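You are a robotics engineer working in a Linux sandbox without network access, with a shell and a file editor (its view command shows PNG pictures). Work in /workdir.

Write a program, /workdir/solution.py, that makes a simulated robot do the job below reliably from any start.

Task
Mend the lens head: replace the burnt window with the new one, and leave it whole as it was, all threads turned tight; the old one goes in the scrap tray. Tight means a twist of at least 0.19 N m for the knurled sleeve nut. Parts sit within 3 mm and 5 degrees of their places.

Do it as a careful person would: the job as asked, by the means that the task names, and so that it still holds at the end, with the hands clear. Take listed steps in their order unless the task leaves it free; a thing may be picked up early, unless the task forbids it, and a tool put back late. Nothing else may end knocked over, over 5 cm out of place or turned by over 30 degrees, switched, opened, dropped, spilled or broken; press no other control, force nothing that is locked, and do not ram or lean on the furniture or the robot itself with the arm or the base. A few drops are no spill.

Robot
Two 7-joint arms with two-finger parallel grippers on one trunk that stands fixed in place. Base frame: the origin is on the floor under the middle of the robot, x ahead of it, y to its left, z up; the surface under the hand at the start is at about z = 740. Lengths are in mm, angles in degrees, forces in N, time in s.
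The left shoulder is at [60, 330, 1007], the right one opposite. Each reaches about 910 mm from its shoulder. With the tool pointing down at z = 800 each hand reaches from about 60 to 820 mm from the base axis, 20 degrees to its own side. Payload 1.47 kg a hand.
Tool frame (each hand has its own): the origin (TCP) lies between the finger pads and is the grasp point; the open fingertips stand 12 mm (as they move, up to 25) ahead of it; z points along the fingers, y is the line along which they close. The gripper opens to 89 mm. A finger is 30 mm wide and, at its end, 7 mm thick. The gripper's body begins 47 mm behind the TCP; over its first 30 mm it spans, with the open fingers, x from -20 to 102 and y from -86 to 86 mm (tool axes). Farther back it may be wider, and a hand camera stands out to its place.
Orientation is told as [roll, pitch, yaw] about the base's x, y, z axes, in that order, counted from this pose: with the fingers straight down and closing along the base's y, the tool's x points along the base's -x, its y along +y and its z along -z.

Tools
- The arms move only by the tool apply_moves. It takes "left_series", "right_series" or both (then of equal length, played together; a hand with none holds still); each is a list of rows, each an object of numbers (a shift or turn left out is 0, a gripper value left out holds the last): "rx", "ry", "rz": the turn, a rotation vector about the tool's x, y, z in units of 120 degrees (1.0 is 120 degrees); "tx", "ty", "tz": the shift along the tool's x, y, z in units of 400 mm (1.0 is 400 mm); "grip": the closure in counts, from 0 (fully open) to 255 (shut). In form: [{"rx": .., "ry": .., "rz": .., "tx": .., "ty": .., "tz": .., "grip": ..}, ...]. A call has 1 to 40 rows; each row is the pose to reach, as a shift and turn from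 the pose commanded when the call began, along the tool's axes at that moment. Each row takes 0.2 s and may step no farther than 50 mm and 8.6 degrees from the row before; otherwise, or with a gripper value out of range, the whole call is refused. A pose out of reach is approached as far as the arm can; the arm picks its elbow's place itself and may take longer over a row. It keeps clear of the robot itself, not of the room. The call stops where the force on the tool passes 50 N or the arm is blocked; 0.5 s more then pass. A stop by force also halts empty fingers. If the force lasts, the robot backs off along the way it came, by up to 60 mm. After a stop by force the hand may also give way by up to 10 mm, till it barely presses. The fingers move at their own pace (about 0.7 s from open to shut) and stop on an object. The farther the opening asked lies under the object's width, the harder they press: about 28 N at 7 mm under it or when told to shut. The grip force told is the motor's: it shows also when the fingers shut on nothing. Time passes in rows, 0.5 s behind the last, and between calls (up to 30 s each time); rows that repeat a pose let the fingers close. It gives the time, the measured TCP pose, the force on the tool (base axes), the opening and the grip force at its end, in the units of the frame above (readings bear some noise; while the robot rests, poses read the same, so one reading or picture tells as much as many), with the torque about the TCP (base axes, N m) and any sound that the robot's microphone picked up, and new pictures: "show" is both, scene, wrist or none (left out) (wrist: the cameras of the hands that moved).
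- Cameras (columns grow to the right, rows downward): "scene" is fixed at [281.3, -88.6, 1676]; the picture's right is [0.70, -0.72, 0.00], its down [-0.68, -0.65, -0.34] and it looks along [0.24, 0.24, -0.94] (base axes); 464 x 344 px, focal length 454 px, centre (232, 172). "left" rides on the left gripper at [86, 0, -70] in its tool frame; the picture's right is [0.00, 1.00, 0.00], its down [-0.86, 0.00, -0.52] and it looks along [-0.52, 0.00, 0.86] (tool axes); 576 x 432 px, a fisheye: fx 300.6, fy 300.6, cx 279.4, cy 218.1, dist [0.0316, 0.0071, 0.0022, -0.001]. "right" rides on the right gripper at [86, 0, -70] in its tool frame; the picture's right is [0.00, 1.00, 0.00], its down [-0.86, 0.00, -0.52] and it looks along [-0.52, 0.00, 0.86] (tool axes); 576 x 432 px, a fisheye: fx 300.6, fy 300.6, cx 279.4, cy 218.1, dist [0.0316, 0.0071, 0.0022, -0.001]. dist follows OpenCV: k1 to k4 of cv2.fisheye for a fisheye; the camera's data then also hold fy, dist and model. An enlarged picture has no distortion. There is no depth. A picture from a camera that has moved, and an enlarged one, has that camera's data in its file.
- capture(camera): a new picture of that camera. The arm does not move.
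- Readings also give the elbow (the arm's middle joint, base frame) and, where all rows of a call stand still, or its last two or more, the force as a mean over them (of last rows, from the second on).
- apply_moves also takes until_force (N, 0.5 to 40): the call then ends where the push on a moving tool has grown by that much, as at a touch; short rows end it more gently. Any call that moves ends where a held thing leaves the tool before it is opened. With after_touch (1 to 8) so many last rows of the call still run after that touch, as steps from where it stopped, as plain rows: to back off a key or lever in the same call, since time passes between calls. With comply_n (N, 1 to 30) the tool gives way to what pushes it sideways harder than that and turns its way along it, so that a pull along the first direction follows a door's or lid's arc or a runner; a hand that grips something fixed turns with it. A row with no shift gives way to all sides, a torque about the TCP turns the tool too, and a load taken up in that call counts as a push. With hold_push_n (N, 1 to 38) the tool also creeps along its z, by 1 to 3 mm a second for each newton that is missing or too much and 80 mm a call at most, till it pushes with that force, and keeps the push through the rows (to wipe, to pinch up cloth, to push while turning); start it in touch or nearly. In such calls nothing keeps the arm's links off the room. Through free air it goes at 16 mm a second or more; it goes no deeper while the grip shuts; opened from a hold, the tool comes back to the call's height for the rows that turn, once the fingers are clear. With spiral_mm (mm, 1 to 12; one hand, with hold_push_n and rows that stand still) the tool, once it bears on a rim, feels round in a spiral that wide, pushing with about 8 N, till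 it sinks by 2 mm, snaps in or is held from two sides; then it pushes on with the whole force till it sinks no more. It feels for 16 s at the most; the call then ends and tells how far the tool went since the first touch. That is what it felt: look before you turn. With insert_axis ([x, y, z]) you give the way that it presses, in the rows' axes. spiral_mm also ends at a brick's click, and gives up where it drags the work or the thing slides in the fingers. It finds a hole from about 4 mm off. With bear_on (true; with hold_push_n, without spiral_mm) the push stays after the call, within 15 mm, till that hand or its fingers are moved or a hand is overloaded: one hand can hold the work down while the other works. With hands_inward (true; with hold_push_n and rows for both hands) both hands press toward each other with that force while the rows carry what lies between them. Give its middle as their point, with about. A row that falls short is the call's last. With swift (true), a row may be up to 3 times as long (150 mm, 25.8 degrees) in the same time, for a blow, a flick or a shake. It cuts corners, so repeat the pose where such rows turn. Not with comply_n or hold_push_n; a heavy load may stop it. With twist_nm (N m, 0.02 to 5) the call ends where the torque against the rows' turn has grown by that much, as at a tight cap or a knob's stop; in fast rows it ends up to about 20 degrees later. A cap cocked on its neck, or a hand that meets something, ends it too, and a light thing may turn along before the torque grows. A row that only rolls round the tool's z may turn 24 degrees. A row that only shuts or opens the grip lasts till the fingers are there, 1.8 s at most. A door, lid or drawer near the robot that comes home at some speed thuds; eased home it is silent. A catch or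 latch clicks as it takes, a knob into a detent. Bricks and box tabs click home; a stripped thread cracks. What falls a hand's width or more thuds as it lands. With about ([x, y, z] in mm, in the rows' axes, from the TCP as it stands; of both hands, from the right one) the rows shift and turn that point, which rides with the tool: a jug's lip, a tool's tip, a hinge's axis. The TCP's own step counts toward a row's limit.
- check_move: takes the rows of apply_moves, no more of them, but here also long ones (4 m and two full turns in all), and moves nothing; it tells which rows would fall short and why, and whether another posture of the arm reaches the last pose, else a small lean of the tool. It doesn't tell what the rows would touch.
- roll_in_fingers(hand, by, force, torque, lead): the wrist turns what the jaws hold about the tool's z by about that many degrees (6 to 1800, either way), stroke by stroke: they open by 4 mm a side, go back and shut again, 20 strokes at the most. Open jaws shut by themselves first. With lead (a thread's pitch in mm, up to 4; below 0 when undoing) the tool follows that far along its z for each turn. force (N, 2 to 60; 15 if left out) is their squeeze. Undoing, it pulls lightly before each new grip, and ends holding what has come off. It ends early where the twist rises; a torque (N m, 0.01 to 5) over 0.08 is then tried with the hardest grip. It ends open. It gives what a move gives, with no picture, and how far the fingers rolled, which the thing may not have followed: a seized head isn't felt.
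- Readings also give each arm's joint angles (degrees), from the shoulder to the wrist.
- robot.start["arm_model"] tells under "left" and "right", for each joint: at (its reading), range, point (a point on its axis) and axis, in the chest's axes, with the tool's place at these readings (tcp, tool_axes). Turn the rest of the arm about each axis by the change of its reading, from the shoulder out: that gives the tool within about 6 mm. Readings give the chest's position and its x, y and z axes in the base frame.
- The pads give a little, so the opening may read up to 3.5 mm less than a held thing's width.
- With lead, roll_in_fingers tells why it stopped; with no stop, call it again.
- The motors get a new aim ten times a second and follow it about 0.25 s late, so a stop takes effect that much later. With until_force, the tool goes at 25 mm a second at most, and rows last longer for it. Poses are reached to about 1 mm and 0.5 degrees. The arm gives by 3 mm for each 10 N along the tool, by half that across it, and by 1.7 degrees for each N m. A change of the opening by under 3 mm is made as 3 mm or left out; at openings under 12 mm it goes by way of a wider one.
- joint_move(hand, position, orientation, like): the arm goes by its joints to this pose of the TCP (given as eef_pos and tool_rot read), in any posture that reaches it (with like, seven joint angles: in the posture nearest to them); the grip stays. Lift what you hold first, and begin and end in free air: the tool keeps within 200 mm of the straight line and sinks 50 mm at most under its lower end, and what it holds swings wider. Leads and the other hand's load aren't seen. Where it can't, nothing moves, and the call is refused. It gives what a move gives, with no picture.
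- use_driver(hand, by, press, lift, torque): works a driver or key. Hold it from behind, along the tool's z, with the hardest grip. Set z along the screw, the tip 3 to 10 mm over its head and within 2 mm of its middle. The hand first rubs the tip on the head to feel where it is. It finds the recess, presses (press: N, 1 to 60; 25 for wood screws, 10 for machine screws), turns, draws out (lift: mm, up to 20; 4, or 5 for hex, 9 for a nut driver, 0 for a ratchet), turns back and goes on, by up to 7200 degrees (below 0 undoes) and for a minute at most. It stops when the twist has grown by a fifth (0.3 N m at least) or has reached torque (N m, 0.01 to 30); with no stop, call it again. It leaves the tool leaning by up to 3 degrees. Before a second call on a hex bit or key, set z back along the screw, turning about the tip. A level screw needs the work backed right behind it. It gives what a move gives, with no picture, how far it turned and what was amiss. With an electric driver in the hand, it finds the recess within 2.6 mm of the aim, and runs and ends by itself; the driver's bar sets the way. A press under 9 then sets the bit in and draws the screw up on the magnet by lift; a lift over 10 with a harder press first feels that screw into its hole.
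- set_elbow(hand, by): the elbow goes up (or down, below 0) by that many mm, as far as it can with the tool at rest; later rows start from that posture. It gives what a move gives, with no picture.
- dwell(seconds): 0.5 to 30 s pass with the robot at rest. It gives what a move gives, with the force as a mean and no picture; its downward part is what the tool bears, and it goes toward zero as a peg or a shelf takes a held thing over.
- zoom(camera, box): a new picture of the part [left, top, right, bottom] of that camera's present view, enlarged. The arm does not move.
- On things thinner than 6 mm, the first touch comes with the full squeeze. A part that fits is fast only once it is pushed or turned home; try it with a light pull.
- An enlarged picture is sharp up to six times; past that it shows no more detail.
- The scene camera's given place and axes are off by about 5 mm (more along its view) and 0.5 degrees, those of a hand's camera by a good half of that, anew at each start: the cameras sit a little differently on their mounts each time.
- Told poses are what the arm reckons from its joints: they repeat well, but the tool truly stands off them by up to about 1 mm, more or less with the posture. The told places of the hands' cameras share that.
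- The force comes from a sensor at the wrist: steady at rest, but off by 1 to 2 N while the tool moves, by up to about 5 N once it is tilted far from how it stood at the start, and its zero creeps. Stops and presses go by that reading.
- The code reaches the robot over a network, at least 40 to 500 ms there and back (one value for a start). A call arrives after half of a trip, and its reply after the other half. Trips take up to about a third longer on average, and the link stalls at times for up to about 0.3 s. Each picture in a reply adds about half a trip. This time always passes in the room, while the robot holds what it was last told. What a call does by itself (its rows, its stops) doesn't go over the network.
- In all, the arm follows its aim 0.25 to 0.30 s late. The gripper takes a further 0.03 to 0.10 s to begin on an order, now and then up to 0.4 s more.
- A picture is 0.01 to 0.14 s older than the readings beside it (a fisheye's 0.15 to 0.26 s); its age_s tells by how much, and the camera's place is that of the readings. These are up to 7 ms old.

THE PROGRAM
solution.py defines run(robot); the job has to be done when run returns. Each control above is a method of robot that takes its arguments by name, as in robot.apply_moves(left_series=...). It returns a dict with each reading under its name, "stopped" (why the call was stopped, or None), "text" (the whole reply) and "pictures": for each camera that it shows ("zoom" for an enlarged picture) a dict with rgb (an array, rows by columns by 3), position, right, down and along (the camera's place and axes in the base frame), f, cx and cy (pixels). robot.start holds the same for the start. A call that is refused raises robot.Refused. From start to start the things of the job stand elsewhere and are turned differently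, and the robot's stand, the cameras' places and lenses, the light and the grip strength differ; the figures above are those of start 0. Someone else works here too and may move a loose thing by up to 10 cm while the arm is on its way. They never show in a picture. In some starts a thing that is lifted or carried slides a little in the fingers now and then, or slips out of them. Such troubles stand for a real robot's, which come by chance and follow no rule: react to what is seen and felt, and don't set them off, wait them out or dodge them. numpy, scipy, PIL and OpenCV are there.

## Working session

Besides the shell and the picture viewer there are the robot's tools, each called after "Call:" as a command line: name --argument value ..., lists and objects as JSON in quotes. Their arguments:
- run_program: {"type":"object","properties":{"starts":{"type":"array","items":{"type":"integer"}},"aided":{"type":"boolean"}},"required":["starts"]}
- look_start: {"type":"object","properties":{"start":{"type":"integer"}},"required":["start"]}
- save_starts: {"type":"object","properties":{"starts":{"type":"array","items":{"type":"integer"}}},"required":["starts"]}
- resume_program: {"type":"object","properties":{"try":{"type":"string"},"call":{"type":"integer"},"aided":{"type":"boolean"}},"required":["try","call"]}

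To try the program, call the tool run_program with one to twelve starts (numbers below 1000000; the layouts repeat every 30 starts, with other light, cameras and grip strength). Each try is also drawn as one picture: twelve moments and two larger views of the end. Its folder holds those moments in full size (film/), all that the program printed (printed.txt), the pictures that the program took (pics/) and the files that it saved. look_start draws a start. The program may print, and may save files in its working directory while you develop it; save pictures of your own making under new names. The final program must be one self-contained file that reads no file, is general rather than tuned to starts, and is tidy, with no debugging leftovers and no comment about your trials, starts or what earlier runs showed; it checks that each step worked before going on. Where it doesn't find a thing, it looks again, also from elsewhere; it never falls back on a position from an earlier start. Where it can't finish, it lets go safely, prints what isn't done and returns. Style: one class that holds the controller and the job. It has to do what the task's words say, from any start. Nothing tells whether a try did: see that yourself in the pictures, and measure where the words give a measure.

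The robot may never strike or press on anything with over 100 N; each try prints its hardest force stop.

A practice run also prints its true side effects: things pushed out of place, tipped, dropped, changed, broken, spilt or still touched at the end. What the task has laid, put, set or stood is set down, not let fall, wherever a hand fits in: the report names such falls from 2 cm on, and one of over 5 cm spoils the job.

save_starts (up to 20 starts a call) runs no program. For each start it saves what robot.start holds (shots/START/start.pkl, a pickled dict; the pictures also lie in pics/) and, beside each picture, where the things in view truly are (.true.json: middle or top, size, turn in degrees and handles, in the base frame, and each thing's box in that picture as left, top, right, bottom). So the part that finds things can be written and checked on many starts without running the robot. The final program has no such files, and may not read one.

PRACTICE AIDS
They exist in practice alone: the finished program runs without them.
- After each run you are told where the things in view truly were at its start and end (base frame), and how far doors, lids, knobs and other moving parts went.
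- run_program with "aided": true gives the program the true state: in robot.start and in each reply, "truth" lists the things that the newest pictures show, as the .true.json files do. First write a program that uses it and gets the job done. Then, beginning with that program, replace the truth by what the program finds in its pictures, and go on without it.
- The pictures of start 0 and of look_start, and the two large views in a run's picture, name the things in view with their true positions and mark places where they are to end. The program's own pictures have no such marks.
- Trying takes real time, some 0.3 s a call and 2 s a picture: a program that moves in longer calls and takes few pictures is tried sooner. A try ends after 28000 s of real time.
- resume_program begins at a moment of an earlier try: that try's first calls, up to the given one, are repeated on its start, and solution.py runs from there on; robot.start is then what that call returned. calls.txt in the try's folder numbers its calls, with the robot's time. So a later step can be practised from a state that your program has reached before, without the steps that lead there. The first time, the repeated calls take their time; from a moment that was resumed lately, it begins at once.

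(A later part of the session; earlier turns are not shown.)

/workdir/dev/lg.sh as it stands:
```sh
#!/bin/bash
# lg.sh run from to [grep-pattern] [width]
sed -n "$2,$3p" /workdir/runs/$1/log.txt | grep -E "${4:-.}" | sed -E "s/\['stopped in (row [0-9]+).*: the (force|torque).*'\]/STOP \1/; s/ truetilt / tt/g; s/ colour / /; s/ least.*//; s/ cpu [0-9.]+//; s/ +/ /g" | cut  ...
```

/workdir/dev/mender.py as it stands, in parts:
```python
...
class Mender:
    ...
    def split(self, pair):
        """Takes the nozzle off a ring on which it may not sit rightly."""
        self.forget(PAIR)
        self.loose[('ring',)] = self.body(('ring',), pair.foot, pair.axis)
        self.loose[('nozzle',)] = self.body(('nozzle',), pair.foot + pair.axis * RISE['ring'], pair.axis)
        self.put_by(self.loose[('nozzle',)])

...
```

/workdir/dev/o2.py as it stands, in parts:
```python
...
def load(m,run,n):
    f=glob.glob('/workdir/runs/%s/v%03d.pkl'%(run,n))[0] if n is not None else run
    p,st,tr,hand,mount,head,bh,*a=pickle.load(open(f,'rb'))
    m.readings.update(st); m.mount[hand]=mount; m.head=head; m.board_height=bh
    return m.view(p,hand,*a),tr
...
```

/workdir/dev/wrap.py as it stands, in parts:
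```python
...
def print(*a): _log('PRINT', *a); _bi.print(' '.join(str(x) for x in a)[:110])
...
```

Call:
run_program --starts '[131,134,137,152,155,158,138,153,156,154,157,160]' --aided true

```text
start 131: the program ran to its end; ended at 448 s after 296 calls; force stops 0; side effects: none; picture: runs/025_start131/film.png
truly, at the start (base frame, mm): new window middle [487.0, -205.0, 761.0], turned 18.0 degrees; copper nozzle middle [517.0, -70.0, 868.0], turned -90.0 degrees; knurled sleeve nut middle [517.0, -70.0, 840.0], turned -90.0 degrees; scrap tray top [527.0, 175.0, 756.0], turned -90.0 degrees; lens head middle [517.0, -70.0, 791.0], turned -90.0 degrees; teal kit board middle [482.0, -70.0, 746.0], turned -90.0 degrees; scrap tray middle [527.0, 175.0, 766.0], turned -90.0 degrees; lens head leaflet middle [754.0, -50.0, 873.0], turned -80.0 degrees
truly, at the end (base frame, mm): copper nozzle middle [516.0, -70.0, 868.0], turned -75.0 degrees; knurled sleeve nut middle [515.0, -71.0, 840.0], turned -40.0 degrees; burnt window middle [529.0, 172.0, 765.0], turned -90.0 degrees; scrap tray top [527.0, 175.0, 756.0], turned -90.0 degrees; scrap tray middle [527.0, 175.0, 766.0], turned -90.0 degrees
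Taking stock again: sunk on purpose ('new',)
Taking stock again: sunk on purpose ('ring', 'nozzle')
Taking stock again: sunk on purpose ('nozzle',)
Taking stock again: the sleeve nut is not where it was
The lens head is mended.

start 134: the program ran to its end; ended at 476 s after 293 calls; force stops 0; side effects: none; picture: runs/025_start134/film.png
truly, at the start (base frame, mm): new window middle [412.0, -381.0, 761.0], turned -46.0 degrees; copper nozzle middle [467.0, -120.0, 868.0], turned -90.0 degrees; knurled sleeve nut middle [467.0, -120.0, 840.0], turned -90.0 degrees; scrap tray top [477.0, 125.0, 756.0], turned -90.0 degrees; scrap tray middle [477.0, 125.0, 766.0], turned -90.0 degrees; lens head middle [467.0, -120.0, 791.0], turned -90.0 degrees; teal kit board middle [432.0, -120.0, 746.0], turned -90.0 degrees; lens head leaflet middle [754.0, -105.0, 873.0], turned -84.0 degrees
truly, at the end (base frame, mm): copper nozzle middle [468.0, -119.0, 868.0], turned -77.0 degrees; knurled sleeve nut middle [468.0, -120.0, 840.0], turned -83.0 degrees; burnt window middle [478.0, 125.0, 765.0], turned -90.0 degrees; scrap tray top [477.0, 125.0, 756.0], turned -90.0 degrees; lens head middle [468.0, -120.0, 791.0], turned -90.0 degrees; scrap tray middle [477.0, 125.0, 766.0], turned -90.0 degrees; teal kit board middle [432.0, -120.0, 746.0], turned -90.0 degrees
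Taking stock again: sunk on purpose ('new',)
Taking stock again: sunk on purpose ('ring', 'nozzle')
Taking stock again: sunk on purpose ('nozzle',)
The lens head is mended.

start 137: the program ran to its end; ended at 586 s after 391 calls; force stops 0; side effects: none; picture: runs/025_start137/film.png
truly, at the start (base frame, mm): new window middle [449.0, -155.0, 761.0], turned 99.0 degrees; copper nozzle middle [467.0, 80.0, 868.0], turned -90.0 degrees; knurled sleeve nut middle [467.0, 80.0, 840.0], turned -90.0 degrees; scrap tray top [477.0, 325.0, 756.0], turned -90.0 degrees; lens head middle [467.0, 80.0, 791.0], turned -90.0 degrees; teal kit board middle [432.0, 80.0, 746.0], turned -90.0 degrees; scrap tray middle [477.0, 325.0, 766.0], turned -90.0 degrees; lens head leaflet middle [709.0, 66.0, 873.0], turned -96.0 degrees
truly, at the end (base frame, mm): copper nozzle middle [467.0, 80.0, 868.0], turned -105.0 degrees; knurled sleeve nut middle [467.0, 80.0, 840.0], turned -70.0 degrees; burnt window middle [477.0, 323.0, 765.0], turned -90.0 degrees; scrap tray top [477.0, 325.0, 756.0], turned -90.0 degrees; scrap tray middle [477.0, 325.0, 766.0], turned -90.0 degrees; blue t-shirt middle [643.0, -421.0, 786.0], its own corners (two of the hem, then the upper outer ends) [[686.0, -323.0, 742.0], [668.0, -355.0, 741.0], [604.0, -324.0, 771.0], [618.0, -325.0, 744.0]], the middle of its top edge [622.0, -479.0, 819.0], 12% lying open; lens head middle [467.0, 80.0, 791.0], turned -90.0 degrees; teal kit board middle [432.0, 80.0, 746.0], turned -90.0 degrees
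Taking stock again: sunk on purpose ('new',)
Taking stock again: sunk on purpose ('ring', 'nozzle')
Taking stock again: the right hand was stopped: stopped in row 4 (right hand): the held thing left the tool; t
Taking stock again: no hand found a way to take the copper nozzle where it lay
Taking stock again: the right hand was stopped: stopped in row 5 (right hand): the held thing left the tool; t
Taking stock again: sunk on purpose ('nozzle',)
The lens head is mended.

start 152: the program ran to its end; ended at 500 s after 283 calls; force stops 0; side effects: none; picture: runs/025_start152/film.png
truly, at the start (base frame, mm): new window middle [523.0, -318.0, 761.0], turned 60.0 degrees; copper nozzle middle [467.0, -70.0, 868.0], turned -90.0 degrees; knurled sleeve nut middle [467.0, -70.0, 840.0], turned -90.0 degrees; scrap tray top [477.0, 175.0, 756.0], turned -90.0 degrees; scrap tray middle [477.0, 175.0, 766.0], turned -90.0 degrees; lens head middle [467.0, -70.0, 791.0], turned -90.0 degrees; teal kit board middle [432.0, -70.0, 746.0], turned -90.0 degrees; lens head leaflet middle [715.0, -119.0, 873.0], turned -80.0 degrees; blue t-shirt middle [644.0, -571.0, 786.0], its own corners (two of the hem, then the upper outer ends) [[686.0, -473.0, 742.0], [668.0, -505.0, 741.0], [604.0, -474.0, 771.0], [618.0, -475.0, 744.0]], the middle of its top edge [622.0, -629.0, 819.0], 12% lying open
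truly, at the end (base frame, mm): air ring middle [468.0, -70.0, 847.0], turned -118.0 degrees; copper nozzle middle [467.0, -69.0, 868.0], turned -102.0 degrees; knurled sleeve nut middle [467.0, -70.0, 840.0], turned -82.0 degrees; burnt window middle [478.0, 174.0, 765.0], turned -90.0 degrees; scrap tray top [477.0, 175.0, 756.0], turned -90.0 degrees; scrap tray middle [477.0, 175.0, 766.0], turned -90.0 degrees; lens head middle [467.0, -70.0, 791.0], turned -90.0 degrees
Taking stock again: sunk on purpose ('new',)
Taking stock again: sunk on purpose ('ring', 'nozzle')
Taking stock again: sunk on purpose ('nozzle',)
The lens head is mended.

start 155: the program ran to its end; ended at 545 s after 350 calls; force stops 0; side effects: none; picture: runs/025_start155/film.png
truly, at the start (base frame, mm): new window middle [373.0, -126.0, 761.0], turned -142.0 degrees; copper nozzle middle [417.0, 30.0, 868.0], turned -90.0 degrees; knurled sleeve nut middle [417.0, 30.0, 840.0], turned -90.0 degrees; scrap tray top [427.0, 275.0, 756.0], turned -90.0 degrees; scrap tray middle [427.0, 275.0, 766.0], turned -90.0 degrees; lens head middle [417.0, 30.0, 791.0], turned -90.0 degrees; teal kit board middle [382.0, 30.0, 746.0], turned -90.0 degrees; lens head leaflet middle [654.0, 32.0, 873.0], turned -100.0 degrees
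truly, at the end (base frame, mm): copper nozzle middle [417.0, 30.0, 868.0], turned -85.0 degrees; knurled sleeve nut middle [417.0, 30.0, 840.0], turned -78.0 degrees; burnt window middle [427.0, 275.0, 765.0], turned -89.0 degrees; scrap tray top [427.0, 275.0, 756.0], turned -90.0 degrees; scrap tray middle [427.0, 275.0, 766.0], turned -90.0 degrees; blue t-shirt middle [593.0, -471.0, 786.0], its own corners (two of the hem, then the upper outer ends) [[636.0, -373.0, 742.0], [618.0, -405.0, 741.0], [554.0, -374.0, 771.0], [568.0, -375.0, 744.0]], the middle of its top edge [572.0, -529.0, 819.0], 12% lying open
Taking stock again: the right hand was stopped: stopped in row 6 (right hand): the held thing left the tool; t
Taking stock again: sunk on purpose ('new',)
Taking stock again: the right hand finds no way to take the air ring
Taking stock again: sunk on purpose ('ring',)
Taking stock again: sunk on purpose ('nozzle',)
The lens head is mended.

start 158: the program ran to its end; ended at 476 s after 280 calls; force stops 0; side effects: none; picture: runs/025_start158/film.png
truly, at the start (base frame, mm): new window middle [468.0, -295.0, 761.0], turned 48.0 degrees; copper nozzle middle [517.0, -70.0, 868.0], turned -90.0 degrees; knurled sleeve nut middle [517.0, -70.0, 840.0], turned -90.0 degrees; scrap tray top [527.0, 175.0, 756.0], turned -90.0 degrees; lens head middle [517.0, -70.0, 791.0], turned -90.0 degrees; teal kit board middle [482.0, -70.0, 746.0], turned -90.0 degrees; scrap tray middle [527.0, 175.0, 766.0], turned -90.0 degrees
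truly, at the end (base frame, mm): copper nozzle middle [518.0, -69.0, 868.0], turned -104.0 degrees; knurled sleeve nut middle [517.0, -70.0, 840.0], turned -69.0 degrees; burnt window middle [528.0, 174.0, 765.0], turned -90.0 degrees; scrap tray top [527.0, 175.0, 756.0], turned -90.0 degrees; scrap tray middle [527.0, 175.0, 766.0], turned -90.0 degrees
Taking stock again: sunk on purpose ('new',)
Taking stock again: sunk on purpose ('ring', 'nozzle')
Taking stock again: sunk on purpose ('nozzle',)
The lens head is mended.

start 138: the program ran to its end; ended at 375 s after 236 calls; force stops 0; side effects: none; picture: runs/025_start138/film.png
truly, at the start (base frame, mm): new window middle [398.0, -198.0, 761.0], turned -174.0 degrees; copper nozzle middle [417.0, 30.0, 868.0], turned -90.0 degrees; knurled sleeve nut middle [417.0, 30.0, 840.0], turned -90.0 degrees; scrap tray top [427.0, 275.0, 756.0], turned -90.0 degrees; scrap tray middle [427.0, 275.0, 766.0], turned -90.0 degrees; lens head middle [417.0, 30.0, 791.0], turned -90.0 degrees; teal kit board middle [382.0, 30.0, 746.0], turned -90.0 degrees; lens head leaflet middle [632.0, -5.0, 873.0], turned -91.0 degrees
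truly, at the end (base frame, mm): copper nozzle middle [417.0, 30.0, 868.0], turned -106.0 degrees; knurled sleeve nut middle [417.0, 30.0, 840.0], turned -70.0 degrees; burnt window middle [428.0, 274.0, 765.0], turned -88.0 degrees; scrap tray top [427.0, 275.0, 756.0], turned -90.0 degrees; scrap tray middle [427.0, 275.0, 766.0], turned -90.0 degrees; blue t-shirt middle [593.0, -471.0, 786.0], its own corners (two of the hem, then the upper outer ends) [[636.0, -373.0, 742.0], [618.0, -405.0, 741.0], [554.0, -374.0, 771.0], [568.0, -375.0, 744.0]], the middle of its top edge [572.0, -529.0, 819.0], 12% lying open
The lens head is mended.

start 153: the program ran to its end; ended at 469 s after 263 calls; force stops 0; side effects: none; picture: runs/025_start153/film.png
truly, at the start (base frame, mm): new window middle [382.0, -245.0, 761.0], turned 125.0 degrees; copper nozzle middle [417.0, 30.0, 868.0], turned -90.0 degrees; knurled sleeve nut middle [417.0, 30.0, 840.0], turned -90.0 degrees; scrap tray top [427.0, 275.0, 756.0], turned -90.0 degrees; scrap tray middle [427.0, 275.0, 766.0], turned -90.0 degrees; lens head middle [417.0, 30.0, 791.0], turned -90.0 degrees; teal kit board middle [382.0, 30.0, 746.0], turned -90.0 degrees; lens head leaflet middle [713.0, 37.0, 873.0], turned -73.0 degrees
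truly, at the end (base frame, mm): copper nozzle middle [416.0, 30.0, 868.0], turned -119.0 degrees; knurled sleeve nut middle [417.0, 30.0, 840.0], turned -89.0 degrees; burnt window middle [428.0, 273.0, 765.0], turned -90.0 degrees; scrap tray top [427.0, 275.0, 756.0], turned -90.0 degrees; scrap tray middle [427.0, 275.0, 766.0], turned -90.0 degrees; blue t-shirt middle [593.0, -471.0, 786.0], its own corners (two of the hem, then the upper outer ends) [[636.0, -373.0, 742.0], [617.0, -405.0, 741.0], [553.0, -374.0, 771.0], [567.0, -375.0, 744.0]], the middle of its top edge [572.0, -530.0, 819.0], 12% lying open
Taking stock again: the right hand was stopped: stopped in row 11 (right hand): the held thing left the tool; 
The lens head is mended.

start 156: the program ran to its end; ended at 391 s after 257 calls; force stops 0; side effects: none; picture: runs/025_start156/film.png
truly, at the start (base frame, mm): new window middle [641.0, -246.0, 761.0], turned 45.0 degrees; copper nozzle middle [567.0, -20.0, 868.0], turned -90.0 degrees; knurled sleeve nut middle [567.0, -20.0, 840.0], turned -90.0 degrees; scrap tray top [577.0, 225.0, 756.0], turned -90.0 degrees; lens head middle [567.0, -20.0, 791.0], turned -90.0 degrees; teal kit board middle [532.0, -20.0, 746.0], turned -90.0 degrees; scrap tray middle [577.0, 225.0, 766.0], turned -90.0 degrees
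truly, at the end (base frame, mm): copper nozzle middle [567.0, -20.0, 868.0], turned -91.0 degrees; knurled sleeve nut middle [567.0, -19.0, 840.0], turned -66.0 degrees; burnt window middle [578.0, 224.0, 765.0], turned -87.0 degrees; scrap tray top [577.0, 225.0, 756.0], turned -90.0 degrees; scrap tray middle [577.0, 225.0, 766.0], turned -90.0 degrees
Taking stock again: the new window is not where it was
The lens head is mended.

start 154: the program ran to its end; ended at 744 s after 402 calls; force stops 0; side effects: none; picture: runs/025_start154/film.png
truly, at the start (base frame, mm): new window middle [412.0, -224.0, 761.0], turned 103.0 degrees; copper nozzle middle [467.0, 30.0, 868.0], turned -90.0 degrees; knurled sleeve nut middle [467.0, 30.0, 840.0], turned -90.0 degrees; scrap tray top [477.0, 275.0, 756.0], turned -90.0 degrees; scrap tray middle [477.0, 275.0, 766.0], turned -90.0 degrees; lens head middle [467.0, 30.0, 791.0], turned -90.0 degrees; teal kit board middle [432.0, 30.0, 746.0], turned -90.0 degrees
truly, at the end (base frame, mm): air ring middle [467.0, 30.0, 847.0], turned 136.0 degrees; copper nozzle middle [468.0, 30.0, 868.0], turned 155.0 degrees; knurled sleeve nut middle [467.0, 30.0, 840.0], turned 105.0 degrees; burnt window middle [478.0, 275.0, 765.0], turned -91.0 degrees; scrap tray top [477.0, 275.0, 756.0], turned -90.0 degrees; scrap tray middle [477.0, 275.0, 766.0], turned -90.0 degrees; blue t-shirt middle [643.0, -471.0, 786.0], its own corners (two of the hem, then the upper outer ends) [[686.0, -373.0, 742.0], [668.0, -405.0, 741.0], [604.0, -374.0, 771.0], [618.0, -375.0, 744.0]], the middle of its top edge [622.0, -529.0, 819.0], 12% lying open
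Taking stock again: dropped on purpose 1
Taking stock again: dropped on purpose 2
Taking stock again: dragged ('new',)
Taking stock again: dragged ('ring',)
Taking stock again: dragged ('nozzle',)
Taking stock again: dragged ('nut',)
The lens head is mended.

start 157: the program ran to its end; ended at 48 s after 31 calls; force stops 0; side effects: none; picture: runs/025_start157/film.png
truly, at the start (base frame, mm): new window middle [530.0, -222.0, 761.0], turned -99.0 degrees; copper nozzle middle [517.0, -120.0, 868.0], turned -90.0 degrees; knurled sleeve nut middle [517.0, -120.0, 840.0], turned -90.0 degrees; scrap tray top [527.0, 125.0, 756.0], turned -90.0 degrees; scrap tray middle [527.0, 125.0, 766.0], turned -90.0 degrees; lens head middle [517.0, -120.0, 791.0], turned -90.0 degrees; teal kit board middle [482.0, -120.0, 746.0], turned -90.0 degrees
truly, at the end (base frame, mm): new window middle [530.0, -222.0, 761.0], turned -99.0 degrees; copper nozzle middle [517.0, -120.0, 868.0], turned -90.0 degrees; knurled sleeve nut middle [517.0, -120.0, 840.0], turned -90.0 degrees; scrap tray top [527.0, 125.0, 756.0], turned -90.0 degrees; lens head middle [517.0, -120.0, 791.0], turned -90.0 degrees; teal kit board middle [482.0, -120.0, 746.0], turned -90.0 degrees; scrap tray middle [527.0, 125.0, 766.0], turned -90.0 degrees
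Taking stock again: the right hand does not reach its pose
Taking stock again: the right hand does not reach its pose
Taking stock again: the right hand does not reach its pose
Taking stock again: the right hand does not reach its pose
Not done: the burnt window is not in the scrap tray; the new window is not in the head; the sleeve nut is not

start 160: the program ran to its end; ended at 706 s after 416 calls; force stops 0; side effects: none; picture: runs/025_start160/film.png
truly, at the start (base frame, mm): new window middle [493.0, -86.0, 761.0], turned 121.0 degrees; copper nozzle middle [517.0, 80.0, 868.0], turned -90.0 degrees; knurled sleeve nut middle [517.0, 80.0, 840.0], turned -90.0 degrees; scrap tray top [527.0, 325.0, 756.0], turned -90.0 degrees; lens head middle [517.0, 80.0, 791.0], turned -90.0 degrees; teal kit board middle [482.0, 80.0, 746.0], turned -90.0 degrees; scrap tray middle [527.0, 325.0, 766.0], turned -90.0 degrees
truly, at the end (base frame, mm): new window middle [516.0, 80.0, 834.0], turned 91.0 degrees; air ring middle [516.0, 81.0, 847.0], turned 116.0 degrees; copper nozzle middle [674.0, -135.0, 755.0], turned 23.0 degrees; knurled sleeve nut middle [473.0, 42.0, 793.0], turned -27.0 degrees; burnt window middle [526.0, 324.0, 765.0], turned -95.0 degrees; scrap tray top [527.0, 325.0, 756.0], turned -90.0 degrees; scrap tray middle [527.0, 325.0, 766.0], turned -90.0 degrees
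Taking stock again: dropped on purpose 1
Taking stock again: dropped on purpose 2
Taking stock again: the left hand was stopped: stopped in row 6 (left hand): the held thing left the tool; the
Taking stock again: dragged ('new',)
Taking stock again: dragged ('ring',)
Taking stock again: dragged ('nozzle',)
Taking stock again: the fingers met something on the way to the copper nozzle
Taking stock again: the fingers met something on the way to the copper nozzle
Taking stock again: the fingers met something on the way to the copper nozzle
Taking stock again: the fingers met something on the way to the copper nozzle
Not done: the head is not whole; the sleeve nut is not tightened on the new window
```

```bash
cd /workdir; cut -c1-330 runs/025_start157/log.txt | head -60; cat runs/025_start157/calls.txt | cut -c1-200 | head -40
```

```text
> empty_hand ()
> retire (left)
  #1 1.6 l 4  [381.8, 87.2, 1076.3] [0.0, -0.1, 50.2] F [0.1, 0.0, -0.1] Tz 0.0 gap 88.8 J7 -91.6 el 1304  
  #2 4.5 l 9  [330.2, 380.4, 1061.4] [0.0, 0.0, 50.1] F [0.0, 0.0, 0.2] Tz 0.0 gap 88.8 J7 -118.3 el 1241  
> take_stock ()
  > find_head ()
    #3 7.3 r 8  [438.3, -60.1, 1041.9] [-0.2, 0.2, -13.5] F [0.2, 0.0, 0.0] Tz 0.0 gap 88.8 J7 175.2 el 1015 ['right hand out of reach, approached as far as the arm can: row 7 (row 7: joint 7 at its en'] 
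    #5 9.7 r 2  [438.3, -60.3, 1042.3] [-0.2, 0.2, -13.5] F [0.2, 0.2, -0.1] Tz 0.0 gap 88.8 J7 175.2 el 1015 ['right hand out of reach, approached as far as the arm can: row 1 (row 1: joint 7 at its en'] 
PRINT Taking stock again: the right hand does not reach its pose
> empty_hand ()
  #8 14.3 r 2  [438.3, -60.3, 1042.3] [-0.2, 0.2, -13.5] F [0.1, 0.1, 0.0] Tz 0.0 gap 88.8 J7 175.2 el 1015  
  #9 15.7 r 1 g54 [438.2, -60.3, 1042.3] [-0.2, 0.2, -13.5] F [0.3, 0.2, -0.1] Tz 0.0 gap 69.9 J7 175.2 el 1015  
> retire (left)
  #10 17.1 l 2  [330.3, 380.0, 1062.6] [0.0, 0.0, 49.6] F [0.1, 0.1, 0.0] Tz -0.01 gap 88.8 J7 -118.8 el 1241  
> take_stock ()
  > find_head ()
    #11 18.3 r 2  [438.3, -60.3, 1042.3] [-0.2, 0.2, -13.5] F [0.3, 0.2, -0.1] Tz 0.0 gap 69.9 J7 175.2 el 1015 ['right hand out of reach, approached as far as the arm can: row 1 (row 1: joint 7 at its en'] 
    #13 20.9 r 2  [438.2, -60.3, 1042.3] [-0.2, 0.2, -13.5] F [0.2, 0.1, 0.0] Tz 0.0 gap 69.9 J7 175.2 el 1015 ['right hand out of reach, approached as far as the arm can: row 1 (row 1: joint 7 at its en'] 
PRINT Taking stock again: the right hand does not reach its pose
> empty_hand ()
  #16 25.6 r 2  [438.2, -60.3, 1042.3] [-0.2, 0.2, -13.5] F [0.4, 0.1, 0.0] Tz 0.0 gap 69.9 J7 175.2 el 1015  
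> retire (left)
  #17 26.9 l 2  [330.5, 380.0, 1061.5] [0.0, 0.0, 50.1] F [-0.2, 0.1, 0.1] Tz 0.0 gap 88.8 J7 -118.3 el 1241  
> take_stock ()
  > find_head ()
    #18 28.1 r 2  [438.2, -60.3, 1042.3] [-0.2, 0.2, -13.5] F [0.3, 0.1, 0.0] Tz 0.0 gap 69.9 J7 175.2 el 1015 ['right hand out of reach, approached as far as the arm can: row 1 (row 1: joint 7 at its en'] 
    #20 30.7 r 2  [438.2, -60.3, 1042.3] [-0.2, 0.2, -13.5] F [0.3, 0.1, -0.1] Tz 0.0 gap 69.9 J7 175.2 el 1015 ['right hand out of reach, approached as far as the arm can: row 1 (row 1: joint 7 at its en'] 
PRINT Taking stock again: the right hand does not reach its pose
> empty_hand ()
  #23 35.4 r 2  [438.2, -60.3, 1042.3] [-0.2, 0.2, -13.5] F [0.0, 0.1, -0.1] Tz 0.0 gap 69.9 J7 175.2 el 1015  
> retire (left)
  #24 36.8 l 2  [328.9, 379.9, 1062.7] [0.0, -0.1, 50.1] F [0.1, 0.0, 0.0] Tz 0.0 gap 88.8 J7 -118.3 el 1241  
> take_stock ()
  > find_head ()
    #25 38.0 r 2  [438.2, -60.3, 1042.3] [-0.2, 0.2, -13.5] F [0.1, -0.1, -0.2] Tz 0.0 gap 69.9 J7 175.2 el 1015 ['right hand out of reach, approached as far as the arm can: row 1 (row 1: joint 7 at its en'] 
    #27 40.5 r 2  [438.2, -60.3, 1042.3] [-0.2, 0.2, -13.5] F [0.2, 0.2, -0.1] Tz 0.0 gap 69.9 J7 175.2 el 1015 ['right hand out of reach, approached as far as the arm can: row 1 (row 1: joint 7 at its en'] 
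PRINT Taking stock again: the right hand does not reach its pose
> finish ()
  > empty_hand ()
    #30 45.2 r 2  [438.3, -60.3, 1042.3] [-0.2, 0.2, -13.5] F [0.2, 0.2, 0.0] Tz 0.0 gap 69.9 J7 175.2 el 1015  
  > retire (right)
    #31 48.2 r 10  [328.7, -380.0, 1062.2] [-0.1, 0.1, -50.2] F [0.0, 0.4, 0.1] Tz 0.0 gap 69.9 J7 148.0 el 1046  
  PRINT Not done: the burnt window is not in the scrap tray; the new window is not in the head; the sleeve nut is not tightened on the new window
END 48.2 cpu 0.424702206 {'new window': ([530.0, -222.0, 761.0], 0, -99.0), 'copper nozzle': ([517.0, -120.0, 868.0], 0, -90.0), 'knurled sleeve nut': ([517.0, -120.0, 840.0], 0, -90.0), 'scrap tray': ([527.0, 125.0, 766.0], 0, -90.0), 'lens head': ([517.0, -120.0, 791.0], 0, -90.0), 'teal kit board': ([482.0, -120.0, 746.0], 0,
1 1.6 s apply_moves
2 4.5 s apply_moves
3 7.3 s apply_moves
4 8.6 s set_elbow
5 9.7 s apply_moves
6 11.0 s set_elbow
7 12.9 s dwell
8 14.3 s apply_moves
9 15.7 s apply_moves
10 17.1 s apply_moves
11 18.3 s apply_moves
12 19.6 s set_elbow
13 20.9 s apply_moves
14 22.2 s set_elbow
15 24.2 s dwell
16 25.6 s apply_moves
17 26.9 s apply_moves
18 28.1 s apply_moves
19 29.4 s set_elbow
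20 30.7 s apply_moves
21 32.0 s set_elbow
22 34.0 s dwell
23 35.4 s apply_moves
24 36.8 s apply_moves
25 38.0 s apply_moves
26 39.3 s set_elbow
27 40.5 s apply_moves
28 41.8 s set_elbow
29 43.9 s dwell
30 45.2 s apply_moves
31 48.2 s apply_moves
```

```bash
cd /workdir; grep -nE "PRINT|DRAG|DROP" runs/025_start160/log.txt | cut -c1-200; n=$(grep -n "fingers met something" runs/025_start160/log.txt | head -1 | cut -d: -f1); sh dev/lg.sh 025_start160 $((n-45)) $((n+5)) . 230
```

```text
88:  DROP <nut [472.2  41.2 891.6] tilt 0.3 hd -114 m 0.00>
90:PRINT Taking stock again: dropped on purpose 1
153:    DROP <ring+nozzle [483.1  23.8 903.3] tilt 0.4 hd -126 m 0.00>
155:PRINT Taking stock again: dropped on purpose 2
244:PRINT Taking stock again: the left hand was stopped: stopped in row 6 (left hand): the held thing left the tool; the commanded pose is now the measured one
354:  DRAG <new [491.8 -85.8 751.1] tilt 0.2 hd -140 m 0.92 err [-1.2  0.1 -0.9] truetilt 0>
365:PRINT Taking stock again: dragged ('new',)
476:    DRAG <ring [535.4  -3.1 773.4] tilt 131.0 hd 90 m 0.86 err [-0.5 -0.3 -1.5] truetilt 131>
484:PRINT Taking stock again: dragged ('ring',)
774:    DRAG <nozzle [ 679.  -152.3  755.6] tilt 115.2 hd 99 m 0.75 err [ 2.3 -1.2 -7. ] truetilt 117>
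775:PRINT Taking stock again: dragged ('nozzle',)
832:PRINT Taking stock again: the fingers met something on the way to the copper nozzle
905:PRINT Taking stock again: the fingers met something on the way to the copper nozzle
964:PRINT Taking stock again: the fingers met something on the way to the copper nozzle
1038:PRINT Taking stock again: the fingers met something on the way to the copper nozzle
1045:  PRINT Not done: the head is not whole; the sleeve nut is not tightened on the new window
 recognise view89 <ring [517.1 78.5 836.1] tilt 0.0 hd -75 m 0.84 err [ 1.1 -2.5 -1.9] tt0> True
 recognise view89 <ring [517. 78.7 836.3] tilt 0.7 hd -96 m 0.84 err [ 1. -2.4 -1.7] tt0> True
 < uppermost (view89) = <ring [517.1 78.5 836.1] tilt 0.0 hd -75 m 0.84 err [ 1.1 -2.5 -1.9] tt0>
 stack ('body', 'neck', 'new', 'ring') askew None head [516.7 78.2 752.7] loose (<burnt [525.8 323.8 755.7] tilt 0.3 hd -27 m 0.91 err [-0.2 -0.2 -0.3] tt0>, <nut [472.1 41.8 768.5] tilt 0.1 hd -138 m 0.80 err [-0.9 -0.3 0.5] tt0>
 > survey ((nut, nozzle))
 #332 552.4 r 6 [506.8, 78.0, 1022.6] [0.0, -0.2, -7.7] F [0.1, -0.6, -0.6] Tz -0.02 gap 69.9 J7 -112.6 el 1220 
 < map_tray (view90) = True
 tray namespace(floor=array([525. , 324. , 755.8]), yaw=np.float64(90.0)) [527.0, 325.0, 766.0]
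 > spot (right, view90, nut, <nut [472.1 41.8 768.5] tilt 0.1 hd -138 m 0.80 err [-0.9 -0.3 0.5] tt0>)
 < likely_places (view90, nut) = ([459. 30. 751.8], [459. 66. 751.8], [480. 0. 751.8], [495. 33. 751.8], [ 576. -399. 751.8] ..)
 > identify (view91, nut, [476.1 38.3 771.8], 766.8, (<body+neck+new+ring [516.7 78.2 752.7] tilt 0.0 hd 0 m 0.00>, <burnt [525.8 323.8 755.7] tilt 0.3 hd -27 m 0.91 err [-0.2 -0.2 -0.3] tt0>))
 recognise view91 <nut [471.8 41.6 768.8] tilt 0.2 hd -120 m 0.80 err [-1.2 -0.5 0.8] tt0> True
 < identify = <nut [471.8 41.6 768.8] tilt 0.2 hd -120 m 0.80 err [-1.2 -0.5 0.8] tt0>
 > spot (right, view90, nozzle, <nozzle [ 679. -152.3 755.6] tilt 115.2 hd 99 m 0.75 err [ 2.3 -1.2 -7. ] tt117>)
 < likely_places (view90, nozzle) = ([ 672. -150. 751.8], [ 660. -117. 751.8])
 > identify (view92, nozzle, [ 658.6 -120.8 771.8], 739.8, (<body+neck+new+ring [516.7 78.2 752.7] tilt 0.0 hd 0 m 0.00>, <burnt [525.8 323.8 755.7] tilt 0.3 hd -27 m 0.91 err [-0.2 -0.2 -0.3] tt0>, <nut [471.8 41.6 768.8] tilt 0.
 recognise view92 <nozzle [ 670.1 -141.1 733.7] tilt 0.1 hd -107 m 0.27 err [-3.9 -6.1 -3.3] tt117> True
 recognise view92 <nozzle [ 674.4 -151.1 762. ] tilt 116.3 hd 98 m 0.73 err [-2. -0.1 -1. ] tt117> True
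 recognise view92 <nozzle [ 674.4 -151.1 761.9] tilt 116.3 hd 98 m 0.73 err [-2. -0.2 -1. ] tt117> True
 < identify = <nozzle [ 674.4 -151.1 762. ] tilt 116.3 hd 98 m 0.73 err [-2. -0.1 -1. ] tt117>
 recognise view92 <ring+nozzle [ 676. -161.8 767.3] tilt 116.3 hd 98 m 0.59 err [ 158.8 -234.8 -70.7] tt0> False
stack ('body', 'neck', 'new', 'ring') askew None head [516.7 78.2 752.7] loose (<burnt [525.8 323.8 755.7] tilt 0.3 hd -27 m 0.91 err [-0.2 -0.2 -0.3] tt0>, <nut [471.8 41.6 768.8] tilt 0.2 hd -120 m 0.80 err [-1.2 -0.5 0.8] tt0>,
> fit_on (nozzle)
 > put_by (<nozzle [ 674.4 -151.1 762. ] tilt 116.3 hd 98 m 0.73 err [-2. -0.1 -1. ] tt117>)
 > make_room (<nozzle [ 674.4 -151.1 762. ] tilt 116.3 hd 98 m 0.73 err [-2. -0.1 -1. ] tt117>)
 < reaches (right, [ 670.9 -133.8 771.5], R(yaw -78 pitch -25.0)) = True
 < plan_grasp (right, <nozzle [ 674.4 -151.1 762. ] tilt 116.3 hd 98 m 0.73 err [-2. -0.1 -1. ] tt117>) = grasp(yaw -78 pitch -25->65 end False depth 12 open 57 cost 82)
 < make_room = right
 > pick (right, <nozzle [ 674.4 -151.1 762. ] tilt 116.3 hd 98 m 0.73 err [-2. -0.1 -1. ] tt117>)
 > line_up (right, <nozzle [ 674.4 -151.1 762. ] tilt 116.3 hd 98 m 0.73 err [-2. -0.1 -1. ] tt117>)
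 < reaches (right, [ 670.9 -133.8 771.5], R(yaw -78 pitch -25.0)) = True
 < plan_grasp (right, <nozzle [ 674.4 -151.1 762. ] tilt 116.3 hd 98 m 0.73 err [-2. -0.1 -1. ] tt117>) = grasp(yaw -78 pitch -25->65 end False depth 12 open 57 cost 82)
 #338 563.6 r 4 [506.4, 77.0, 1022.8] [-0.1, 0.0, -77.9] F [0.0, -0.7, -0.8] Tz -0.02 gap 69.9 J7 -46.3 el 1230 
 #339 565.9 r 8 [671.8, -133.2, 902.5] [0.2, -25.1, -77.5] F [-0.1, -1.0, -0.6] Tz -0.01 gap 69.9 J7 -59.9 el 1174 
 #340 567.2 r 3 [670.8, -132.6, 822.9] [-0.3, -25.0, -77.4] F [0.0, -0.8, -0.7] Tz -0.02 gap 69.9 J7 -55.7 el 1152 
 #341 568.2 r 1 g91 [670.8, -132.6, 822.9] [-0.3, -25.0, -77.4] F [0.1, -0.8, -0.6] Tz -0.02 gap 57.2 J7 -55.7 el 1152 
 > behold (right, <nozzle [ 674.4 -151.1 762. ] tilt 116.3 hd 98 m 0.73 err [-2. -0.1 -1. ] tt117>, ())
 recognise view93 <nozzle [ 675. -150.5 762.4] tilt 116.6 hd 99 m 0.83 err [-1.3 0.4 -0.6] tt117> True
 < behold = <nozzle [ 675. -150.5 762.4] tilt 116.6 hd 99 m 0.83 err [-1.3 0.4 -0.6] tt117>
 > behold (right, <nozzle [ 675. -150.5 762.4] tilt 116.6 hd 99 m 0.83 err [-1.3 0.4 -0.6] tt117>, ())
 recognise view94 <nozzle [ 675. -150.5 762.4] tilt 116.6 hd 99 m 0.82 err [-1.3 0.4 -0.7] tt117> True
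 < behold = <nozzle [ 675. -150.5 762.4] tilt 116.6 hd 99 m 0.82 err [-1.3 0.4 -0.7] tt117>
 < line_up = (grasp(yaw -78 pitch -25->65 end False depth 12 open 57 cost 82), <nozzle [ 675. -150.5 762.4] tilt 116.6 hd 99 m 0.82 err [-1.3 0.4 -0.7] tt117>)
 > close_in (right, <nozzle [ 675. -150.5 762.4] tilt 116.6 hd 99 m 0.82 err [-1.3 0.4 -0.7] tt117>, grasp(yaw -78 pitch -25->65 end False depth 12 open 57 cost 82))
 #344 571.0 r 12 [671.5, -133.3, 798.0] [-0.2, -25.0, -77.4] F [0.0, -1.2, -0.7] Tz -0.01 gap 57.2 J7 -54.6 el 1142 STOP row 7 
PRINT Taking stock again: the fingers met something on the way to the copper nozzle
> empty_hand ()
 #346 575.1 r 9 [671.1, -133.3, 951.6] [-0.3, -24.9, -77.4] F [0.1, -1.0, -0.5] Tz -0.02 gap 57.2 J7 -64.0 el 1181 
 #347 576.2 r 1 g54 [671.1, -133.3, 951.6] [-0.3, -25.0, -77.4] F [0.0, -1.0, -0.6] Tz 0.0 gap 69.9 J7 -64.0 el 1181 
> take_stock ()
 > inspect (right)
```

Call:
save_starts --starts '[157,180,181,182,183,184,185,186,187,188,189,190,191,192,193,194,195,196,197,198]'

```text
shots/157: start.pkl, pics/000_scene.true.json, pics/000_right.true.json, pics/000_left.true.json
shots/180: start.pkl, pics/000_scene.true.json, pics/000_right.true.json, pics/000_left.true.json
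shots/181: start.pkl, pics/000_scene.true.json, pics/000_right.true.json, pics/000_left.true.json
shots/182: start.pkl, pics/000_scene.true.json, pics/000_right.true.json, pics/000_left.true.json
shots/183: start.pkl, pics/000_scene.true.json, pics/000_right.true.json, pics/000_left.true.json
shots/184: start.pkl, pics/000_scene.true.json, pics/000_right.true.json, pics/000_left.true.json
shots/185: start.pkl, pics/000_scene.true.json, pics/000_right.true.json, pics/000_left.true.json
shots/186: start.pkl, pics/000_scene.true.json, pics/000_right.true.json, pics/000_left.true.json
shots/187: start.pkl, pics/000_scene.true.json, pics/000_right.true.json, pics/000_left.true.json
shots/188: start.pkl, pics/000_scene.true.json, pics/000_right.true.json, pics/000_left.true.json
shots/189: start.pkl, pics/000_scene.true.json, pics/000_right.true.json, pics/000_left.true.json
shots/190: start.pkl, pics/000_scene.true.json, pics/000_right.true.json, pics/000_left.true.json
shots/191: start.pkl, pics/000_scene.true.json, pics/000_right.true.json, pics/000_left.true.json
shots/192: start.pkl, pics/000_scene.true.json, pics/000_right.true.json, pics/000_left.true.json
shots/193: start.pkl, pics/000_scene.true.json, pics/000_right.true.json, pics/000_left.true.json
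shots/194: start.pkl, pics/000_scene.true.json, pics/000_right.true.json, pics/000_left.true.json
shots/195: start.pkl, pics/000_scene.true.json, pics/000_right.true.json, pics/000_left.true.json
shots/196: start.pkl, pics/000_scene.true.json, pics/000_right.true.json, pics/000_left.true.json
shots/197: start.pkl, pics/000_scene.true.json, pics/000_right.true.json, pics/000_left.true.json
shots/198: start.pkl, pics/000_scene.true.json, pics/000_right.true.json, pics/000_left.true.json
```

```bash
cd /workdir; for d in runs/0*_start*; do [ -f $d/log.txt ] && awk -v d=$d '/> find_head/{f=1} f&&/^ *#/{print d, $0; exit}' $d/log.txt; done | sed -E 's/runs.//; s/ +/ /g; s/F \[.*gap [0-9.]+//' | awk '{k=$1; sub(/^[0-9]+_/,"",k); if(!(k in s)){s[k]=1; print}}' | cut -c1-130 | awk '{for(i=1;i<=NF;i++){if($i=="J7")j=$(i+1); if($i=="el")e=$(i+1)}; printf "%s J7 %s el %s | ", $1, j, e; if(NR%4==0) print ""}'
```

```text
012_start1 J7 -127.4 el 1300 | 012_start2 J7 -127.2 el 1300 | 012_start7 J7 -127.2 el 1299 | 013_start0 J7 -127.8 el 1300 | 
013_start3 J7 -127.5 el 1299 | 013_start30 J7 -127.4 el 1299 | 013_start35 J7 -127.6 el 1300 | 013_start37 J7 -120.4 el 1297 | 
013_start4 J7 -127.7 el 1299 | 013_start5 J7 -127.5 el 1300 | 013_start6 J7 -120.0 el 1296 | 013_start8 J7 -127.2 el 1300 | 
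013_start9 J7 -127.8 el 1300 | 015_start10 J7 -127.9 el 1300 | 015_start11 J7 -127.5 el 1299 | 015_start12 J7 -119.3 el 1295 | 
015_start13 J7 -127.2 el 1299 | 015_start14 J7 -127.0 el 1300 | 015_start15 J7 -127.8 el 1300 | 015_start16 J7 -127.4 el 1300 | 
015_start17 J7 -127.7 el 1300 | 015_start18 J7 -127.9 el 1300 | 015_start19 J7 -127.2 el 1300 | 015_start60 J7 -127.6 el 1300 | 
015_start61 J7 -127.7 el 1300 | 018_start40 J7 -127.8 el 1300 | 018_start43 J7 -126.9 el 1299 | 018_start44 J7 -127.2 el 1300 | 
018_start45 J7 -127.4 el 1300 | 018_start49 J7 -127.5 el 1299 | 018_start62 J7 -127.5 el 1300 | 019_start36 J7 -127.1 el 1300 | 
019_start38 J7 -127.5 el 1300 | 019_start39 J7 -127.5 el 1299 | 019_start41 J7 -127.6 el 1299 | 019_start42 J7 -126.9 el 1300 | 
019_start46 J7 -127.5 el 1300 | 019_start47 J7 -127.6 el 1299 | 020_start63 J7 -127.5 el 1300 | 020_start64 J7 -127.5 el 1299 | 
020_start65 J7 -127.7 el 1300 | 020_start66 J7 -127.3 el 1300 | 020_start67 J7 -127.4 el 1300 | 020_start68 J7 -127.7 el 1299 | 
020_start69 J7 -127.6 el 1300 | 020_start70 J7 -127.9 el 1299 | 020_start71 J7 -127.6 el 1299 | 020_start72 J7 -119.0 el 1296 | 
020_start73 J7 -127.4 el 1300 | 020_start74 J7 -127.1 el 1299 | 021_start48 J7 -127.6 el 1299 | 021_start75 J7 -127.3 el 1300 | 
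021_start76 J7 -127.6 el 1300 | 021_start77 J7 -127.5 el 1299 | 021_start78 J7 -127.6 el 1300 | 021_start79 J7 -127.4 el 1300 | 
021_start90 J7 -127.5 el 1300 | 021_start91 J7 -127.3 el 1300 | 021_start92 J7 -127.5 el 1299 | 021_start93 J7 -127.5 el 1299 | 
021_start94 J7 -127.5 el 1300 | 021_start95 J7 -127.7 el 1300 | 023_start105 J7 -127.4 el 1300 | 023_start120 J7 -127.4 el 1300 | 
023_start121 J7 -127.6 el 1300 | 023_start122 J7 -127.4 el 1299 | 023_start123 J7 -127.7 el 1300 | 023_start124 J7 -127.6 el 1299 | 
023_start125 J7 -127.6 el 1300 | 023_start126 J7 -127.3 el 1300 | 023_start127 J7 -127.6 el 1300 | 023_start128 J7 -127.4 el 1300 | 
024_start129 J7 -127.5 el 1300 | 024_start130 J7 -127.6 el 1299 | 024_start131 J7 -127.2 el 1300 | 024_start132 J7 -127.6 el 1300 | 
024_start133 J7 -127.6 el 1300 | 024_start134 J7 -127.3 el 1300 | 024_start135 J7 -127.5 el 1300 | 024_start136 J7 -127.0 el 1300 | 
024_start137 J7 -127.4 el 1300 | 024_start138 J7 -127.5 el 1300 | 024_start139 J7 -121.5 el 1298 | 024_start151 J7 -127.6 el 1300 | 
025_start152 J7 -127.8 el 1300 | 025_start153 J7 -127.5 el 1299 | 025_start154 J7 -127.7 el 1300 | 025_start155 J7 -127.7 el 1300 | 
025_start156 J7 -127.2 el 1300 | 025_start157 J7 175.2 el 1015 | 025_start158 J7 -127.5 el 1300 | 025_start160 J7 -127.6 el 1300 | 
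```

```bash
cd /workdir; python - <<'EOF'
import pickle,glob,numpy as np
np.set_printoptions(precision=0,suppress=True,linewidth=220)
for f in sorted(glob.glob('shots/*/start.pkl'),key=lambda f:int(f.split('/')[1])):
    s=pickle.load(open(f,'rb')); n=f.split('/')[1]
    if int(n)<150 and int(n)%4: continue
    print(n,*[str(np.array(s[h+k])) for h in ('right','left') for k in ('_eef_pos','_joint angles')],s['right_elbow'][2],s['left_elbow'][2], np.array(s['right_tool_rot']), np.array(s['chest position']))
s=pickle.load(open('shots/157/start.pkl','rb'))
for h in ('left','right'):
    a=s['arm_model'][h]
    print(h, a if not isinstance(a,dict) else {k:(v if k!='joints' else [ (j['at'],j['range']) for j in v]) for k,v in a.items()})
EOF
```

```text
0 [ 426. -181. 1059.] [  83.  -28.  -49.  118.  -20.   82. -139.] [ 358.  158. 1106.] [  61.  -28.  -23.  118.  -11.   88. -139.] 1283.0 1288.1 [ 0.  0. -0.] [   0.   -0. 1007.]
4 [ 366. -140. 1090.] [  59.  -25.  -21.  119.   -9.   85. -140.] [ 332.  208. 1122.] [  54.  -36.  -19.  121.  -11.   94. -142.] 1293.9 1273.3 [-0.  0.  0.] [   0.    0. 1007.]
8 [ 380. -265. 1100.] [  74.  -44.  -40.  120.  -26.   95. -139.] [ 375.  113. 1121.] [  40.  -18.   -4.  110.   -1.   88. -144.] 1246.1 1301.9 [0. 0. 0.] [  -0.    0. 1007.]
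157 [ 427. -321. 1069.] [-64. -37.  47. 120.  26.  88. 156.] [ 382.   87. 1076.] [  49.  -15.  -11.  114.   -3.   80. -140.] 1261.0 1303.0 [0. 0. 0.] [   0.   -0. 1007.]
180 [ 373. -120. 1084.] [  54.  -21.  -16.  117.   -6.   82. -141.] [ 409.  217. 1048.] [  83.  -38.  -48.  124.  -28.   84. -136.] 1298.8 1260.0 [0. 0. 0.] [   0.   -0. 1007.]
181 [ 428. -175. 1032.] [  82.  -26.  -49.  122.  -20.   77. -140.] [ 411.  212. 1097.] [  37.  -21.  -15.  116.   -5.   85. -156.] 1285.9 1298.1 [ 0. -0.  0.] [   0.   -0. 1007.]
182 [ 467. -346. 1033.] [  67.  -29.  -57.  119.  -25.   79. -161.] [ 375.  112. 1099.] [  52.  -19.  -14.  114.   -4.   85. -141.] 1277.2 1301.1 [0. 0. 0.] [   0.    0. 1007.]
183 [ 438. -150. 1057.] [  83.  -20.  -49.  114.  -15.   79. -141.] [ 392.  247. 1060.] [  82.  -46.  -46.  125.  -31.   90. -134.] 1294.0 1238.0 [0. 0. 0.] [   0.   -0. 1007.]
184 [ 360. -154. 1127.] [  65.  -27.  -25.  114.  -11.   92. -138.] [ 342.  191. 1118.] [  61.  -34.  -23.  120.  -13.   92. -139.] 1289.0 1276.0 [0. 0. 0.] [  -0.    0. 1007.]
185 [ 436. -157. 1057.] [  84.  -22.  -49.  115.  -16.   80. -141.] [ 401.  232. 1070.] [  83.  -41.  -46.  122.  -29.   90. -135.] 1291.8 1250.9 [0. 0. 0.] [   0.    0. 1007.]
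186 [ 412. -212. 1087.] [  79.  -33.  -44.  117.  -22.   88. -140.] [ 365.  144. 1083.] [  61.  -26.  -23.  120.  -10.   84. -138.] 1273.0 1291.0 [0. 0. 0.] [  -0.    0. 1007.]
187 [ 370. -278. 1113.] [  75.  -47.  -39.  120.  -28.   99. -138.] [ 459.   62. 1004.] [  29.    1.    5.  110.   -0.   69. -146.] 1235.9 1298.9 [ 0. -0.  0.] [   0.   -0. 1007.]
188 [ 419. -199. 1046.] [  81.  -32.  -48.  122.  -23.   81. -138.] [ 370.  128. 1105.] [  54.  -22.  -16.  115.   -6.   86. -141.] 1274.9 1298.0 [-0. -0.  0.] [  -0.    0. 1007.]
189 [ 434. -159. 1043.] [  83.  -22.  -50.  118.  -17.   78. -141.] [ 442.  139. 1031.] [  75.  -14.  -44.  117.  -10.   74. -145.] 1291.8 1299.9 [0. 0. 0.] [   0.   -0. 1007.]
190 [ 380.  -95. 1116.] [  47.  -15.   -9.  108.   -2.   87. -141.] [ 496.  387. 1038.] [  66.   66. -118.  108.   57.  106.  127.] 1303.1 1151.1 [ 0.  0. -0.] [  -0.   -0. 1007.]
191 [ 435. -237. 1051.] [  92.  -43.  -56.  119.  -34.   89. -134.] [ 379.   98. 1080.] [  39.  -16.   -2.  115.   -1.   81. -143.] 1242.0 1302.8 [0. 0. 0.] [   0.    0. 1007.]
192 [ 366. -139. 1120.] [  61.  -24.  -22.  113.   -9.   89. -139.] [ 356.  162. 1101.] [  61.  -29.  -23.  120.  -11.   88. -139.] 1294.1 1286.1 [-0.  0.  0.] [  -0.   -0. 1007.]
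193 [ 364. -146. 1108.] [  57.  -25.  -20.  116.   -8.   87. -140.] [ 434.  162. 1043.] [  40.  -14.  -14.  119.   -3.   75. -153.] 1292.9 1304.0 [0. 0. 0.] [  -0.    0. 1007.]
194 [ 367. -282. 1104.] [  74.  -48.  -39.  122.  -28.   98. -139.] [ 461.   40. 1004.] [  28.    4.    9.  107.   -1.   70. -144.] 1233.2 1295.9 [0. 0. 0.] [  -0.   -0. 1007.]
195 [ 419. -196. 1051.] [  81.  -31.  -48.  121.  -23.   82. -139.] [ 366.  139. 1093.] [  61.  -25.  -23.  118.   -9.   85. -139.] 1276.0 1293.0 [0. 0. 0.] [   0.    0. 1007.]
196 [ 438. -254. 1042.] [  91.  -46.  -57.  120.  -37.   89. -135.] [ 449.  113. 1041.] [  33.   -7.   -4.  112.   -0.   75. -150.] 1233.1 1304.0 [0. 0. 0.] [  -0.   -0. 1007.]
197 [ 386.  -65. 1132.] [  35.  -10.    4.  100.    0.   89. -141.] [ 333.  208. 1131.] [  54.  -36.  -19.  120.  -11.   95. -142.] 1305.2 1274.0 [-0. -0. -0.] [   0.    0. 1007.]
198 [ 379.  -98. 1075.] [  53.  -17.  -15.  116.   -4.   80. -140.] [ 406.  222. 1027.] [  76.  -36.  -46.  128.  -25.   80. -139.] 1302.0 1265.9 [0. 0. 0.] [  -0.    0. 1007.]
left {'at': [49.42, -15.0, -10.66, 114.26, -2.79, 80.49, -140.4], 'range': [[-175.0, 175.0], [-116.0, 118.0], [-175.0, 175.0], [-3.0, 181.0], [-175.0, 175.0], [-95.0, 178.0], [-175.0, 175.0]], 'point': [[60.0, 330.0, 0.0], [60.0, 330.0, 0.0], [10.7, 387.6, 283.0], [50.5, 356.0, 296.4], [323.1, 135.6, 316.2], [323.1, 135.6, 316.2], [381.7, 87.2, 219.2]], 'axis': [[0.0, 0.0, -1.0], [0.7594, 0.6506, 0.0], [0.1683, -0.1965, -0.9659], [0.6301, 0.775, -0.0479], [-0.7603, 0.6283, 0.165], [0.6371, 0.7708, 0.0002], [-0.0003, 0.0, 1.0]], 'slides': [False, False, False, False, False, False, False], 'tcp': [381.8, 87.2, 69.4], 'tool_axes': [[-1.0, -0.0004, -0.0003], [-0.0004, 1.0, 0.0], [0.0003, 0.0, -1.0]]}
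right {'at': [-63.88, -37.37, 47.32, 120.15, 26.53, 87.53, 155.62], 'range': [[-175.0, 175.0], [-116.0, 118.0], [-175.0, 175.0], [-3.0, 181.0], [-175.0, 175.0], [-95.0, 178.0], [-175.0, 175.0]], 'point': [[60.0, -330.0, 0.0], [60.0, -330.0, 0.0], [-18.3, -170.3, 232.9], [28.8, -178.7, 254.5], [357.5, -289.6, 308.9], [357.5, -289.6, 308.9], [426.7, -321.0, 211.9]], 'axis': [[0.0, 0.0, 1.0], [0.8979, 0.4402, 0.0], [-0.2672, 0.545, 0.7947], [0.3516, 0.823, -0.4462], [0.91, -0.4122, -0.0433], [0.4126, 0.9109, 0.0001], [-0.0001, 0.0001, -1.0]], 'slides': [False, False, False, False, False, False, False], 'tcp': [426.7, -321.0, 62.1], 'tool_axes': [[-1.0, -0.0002, 0.0001], [-0.0002, 1.0, 0.0001], [-0.0001, 0.0001, -1.0]]}
```

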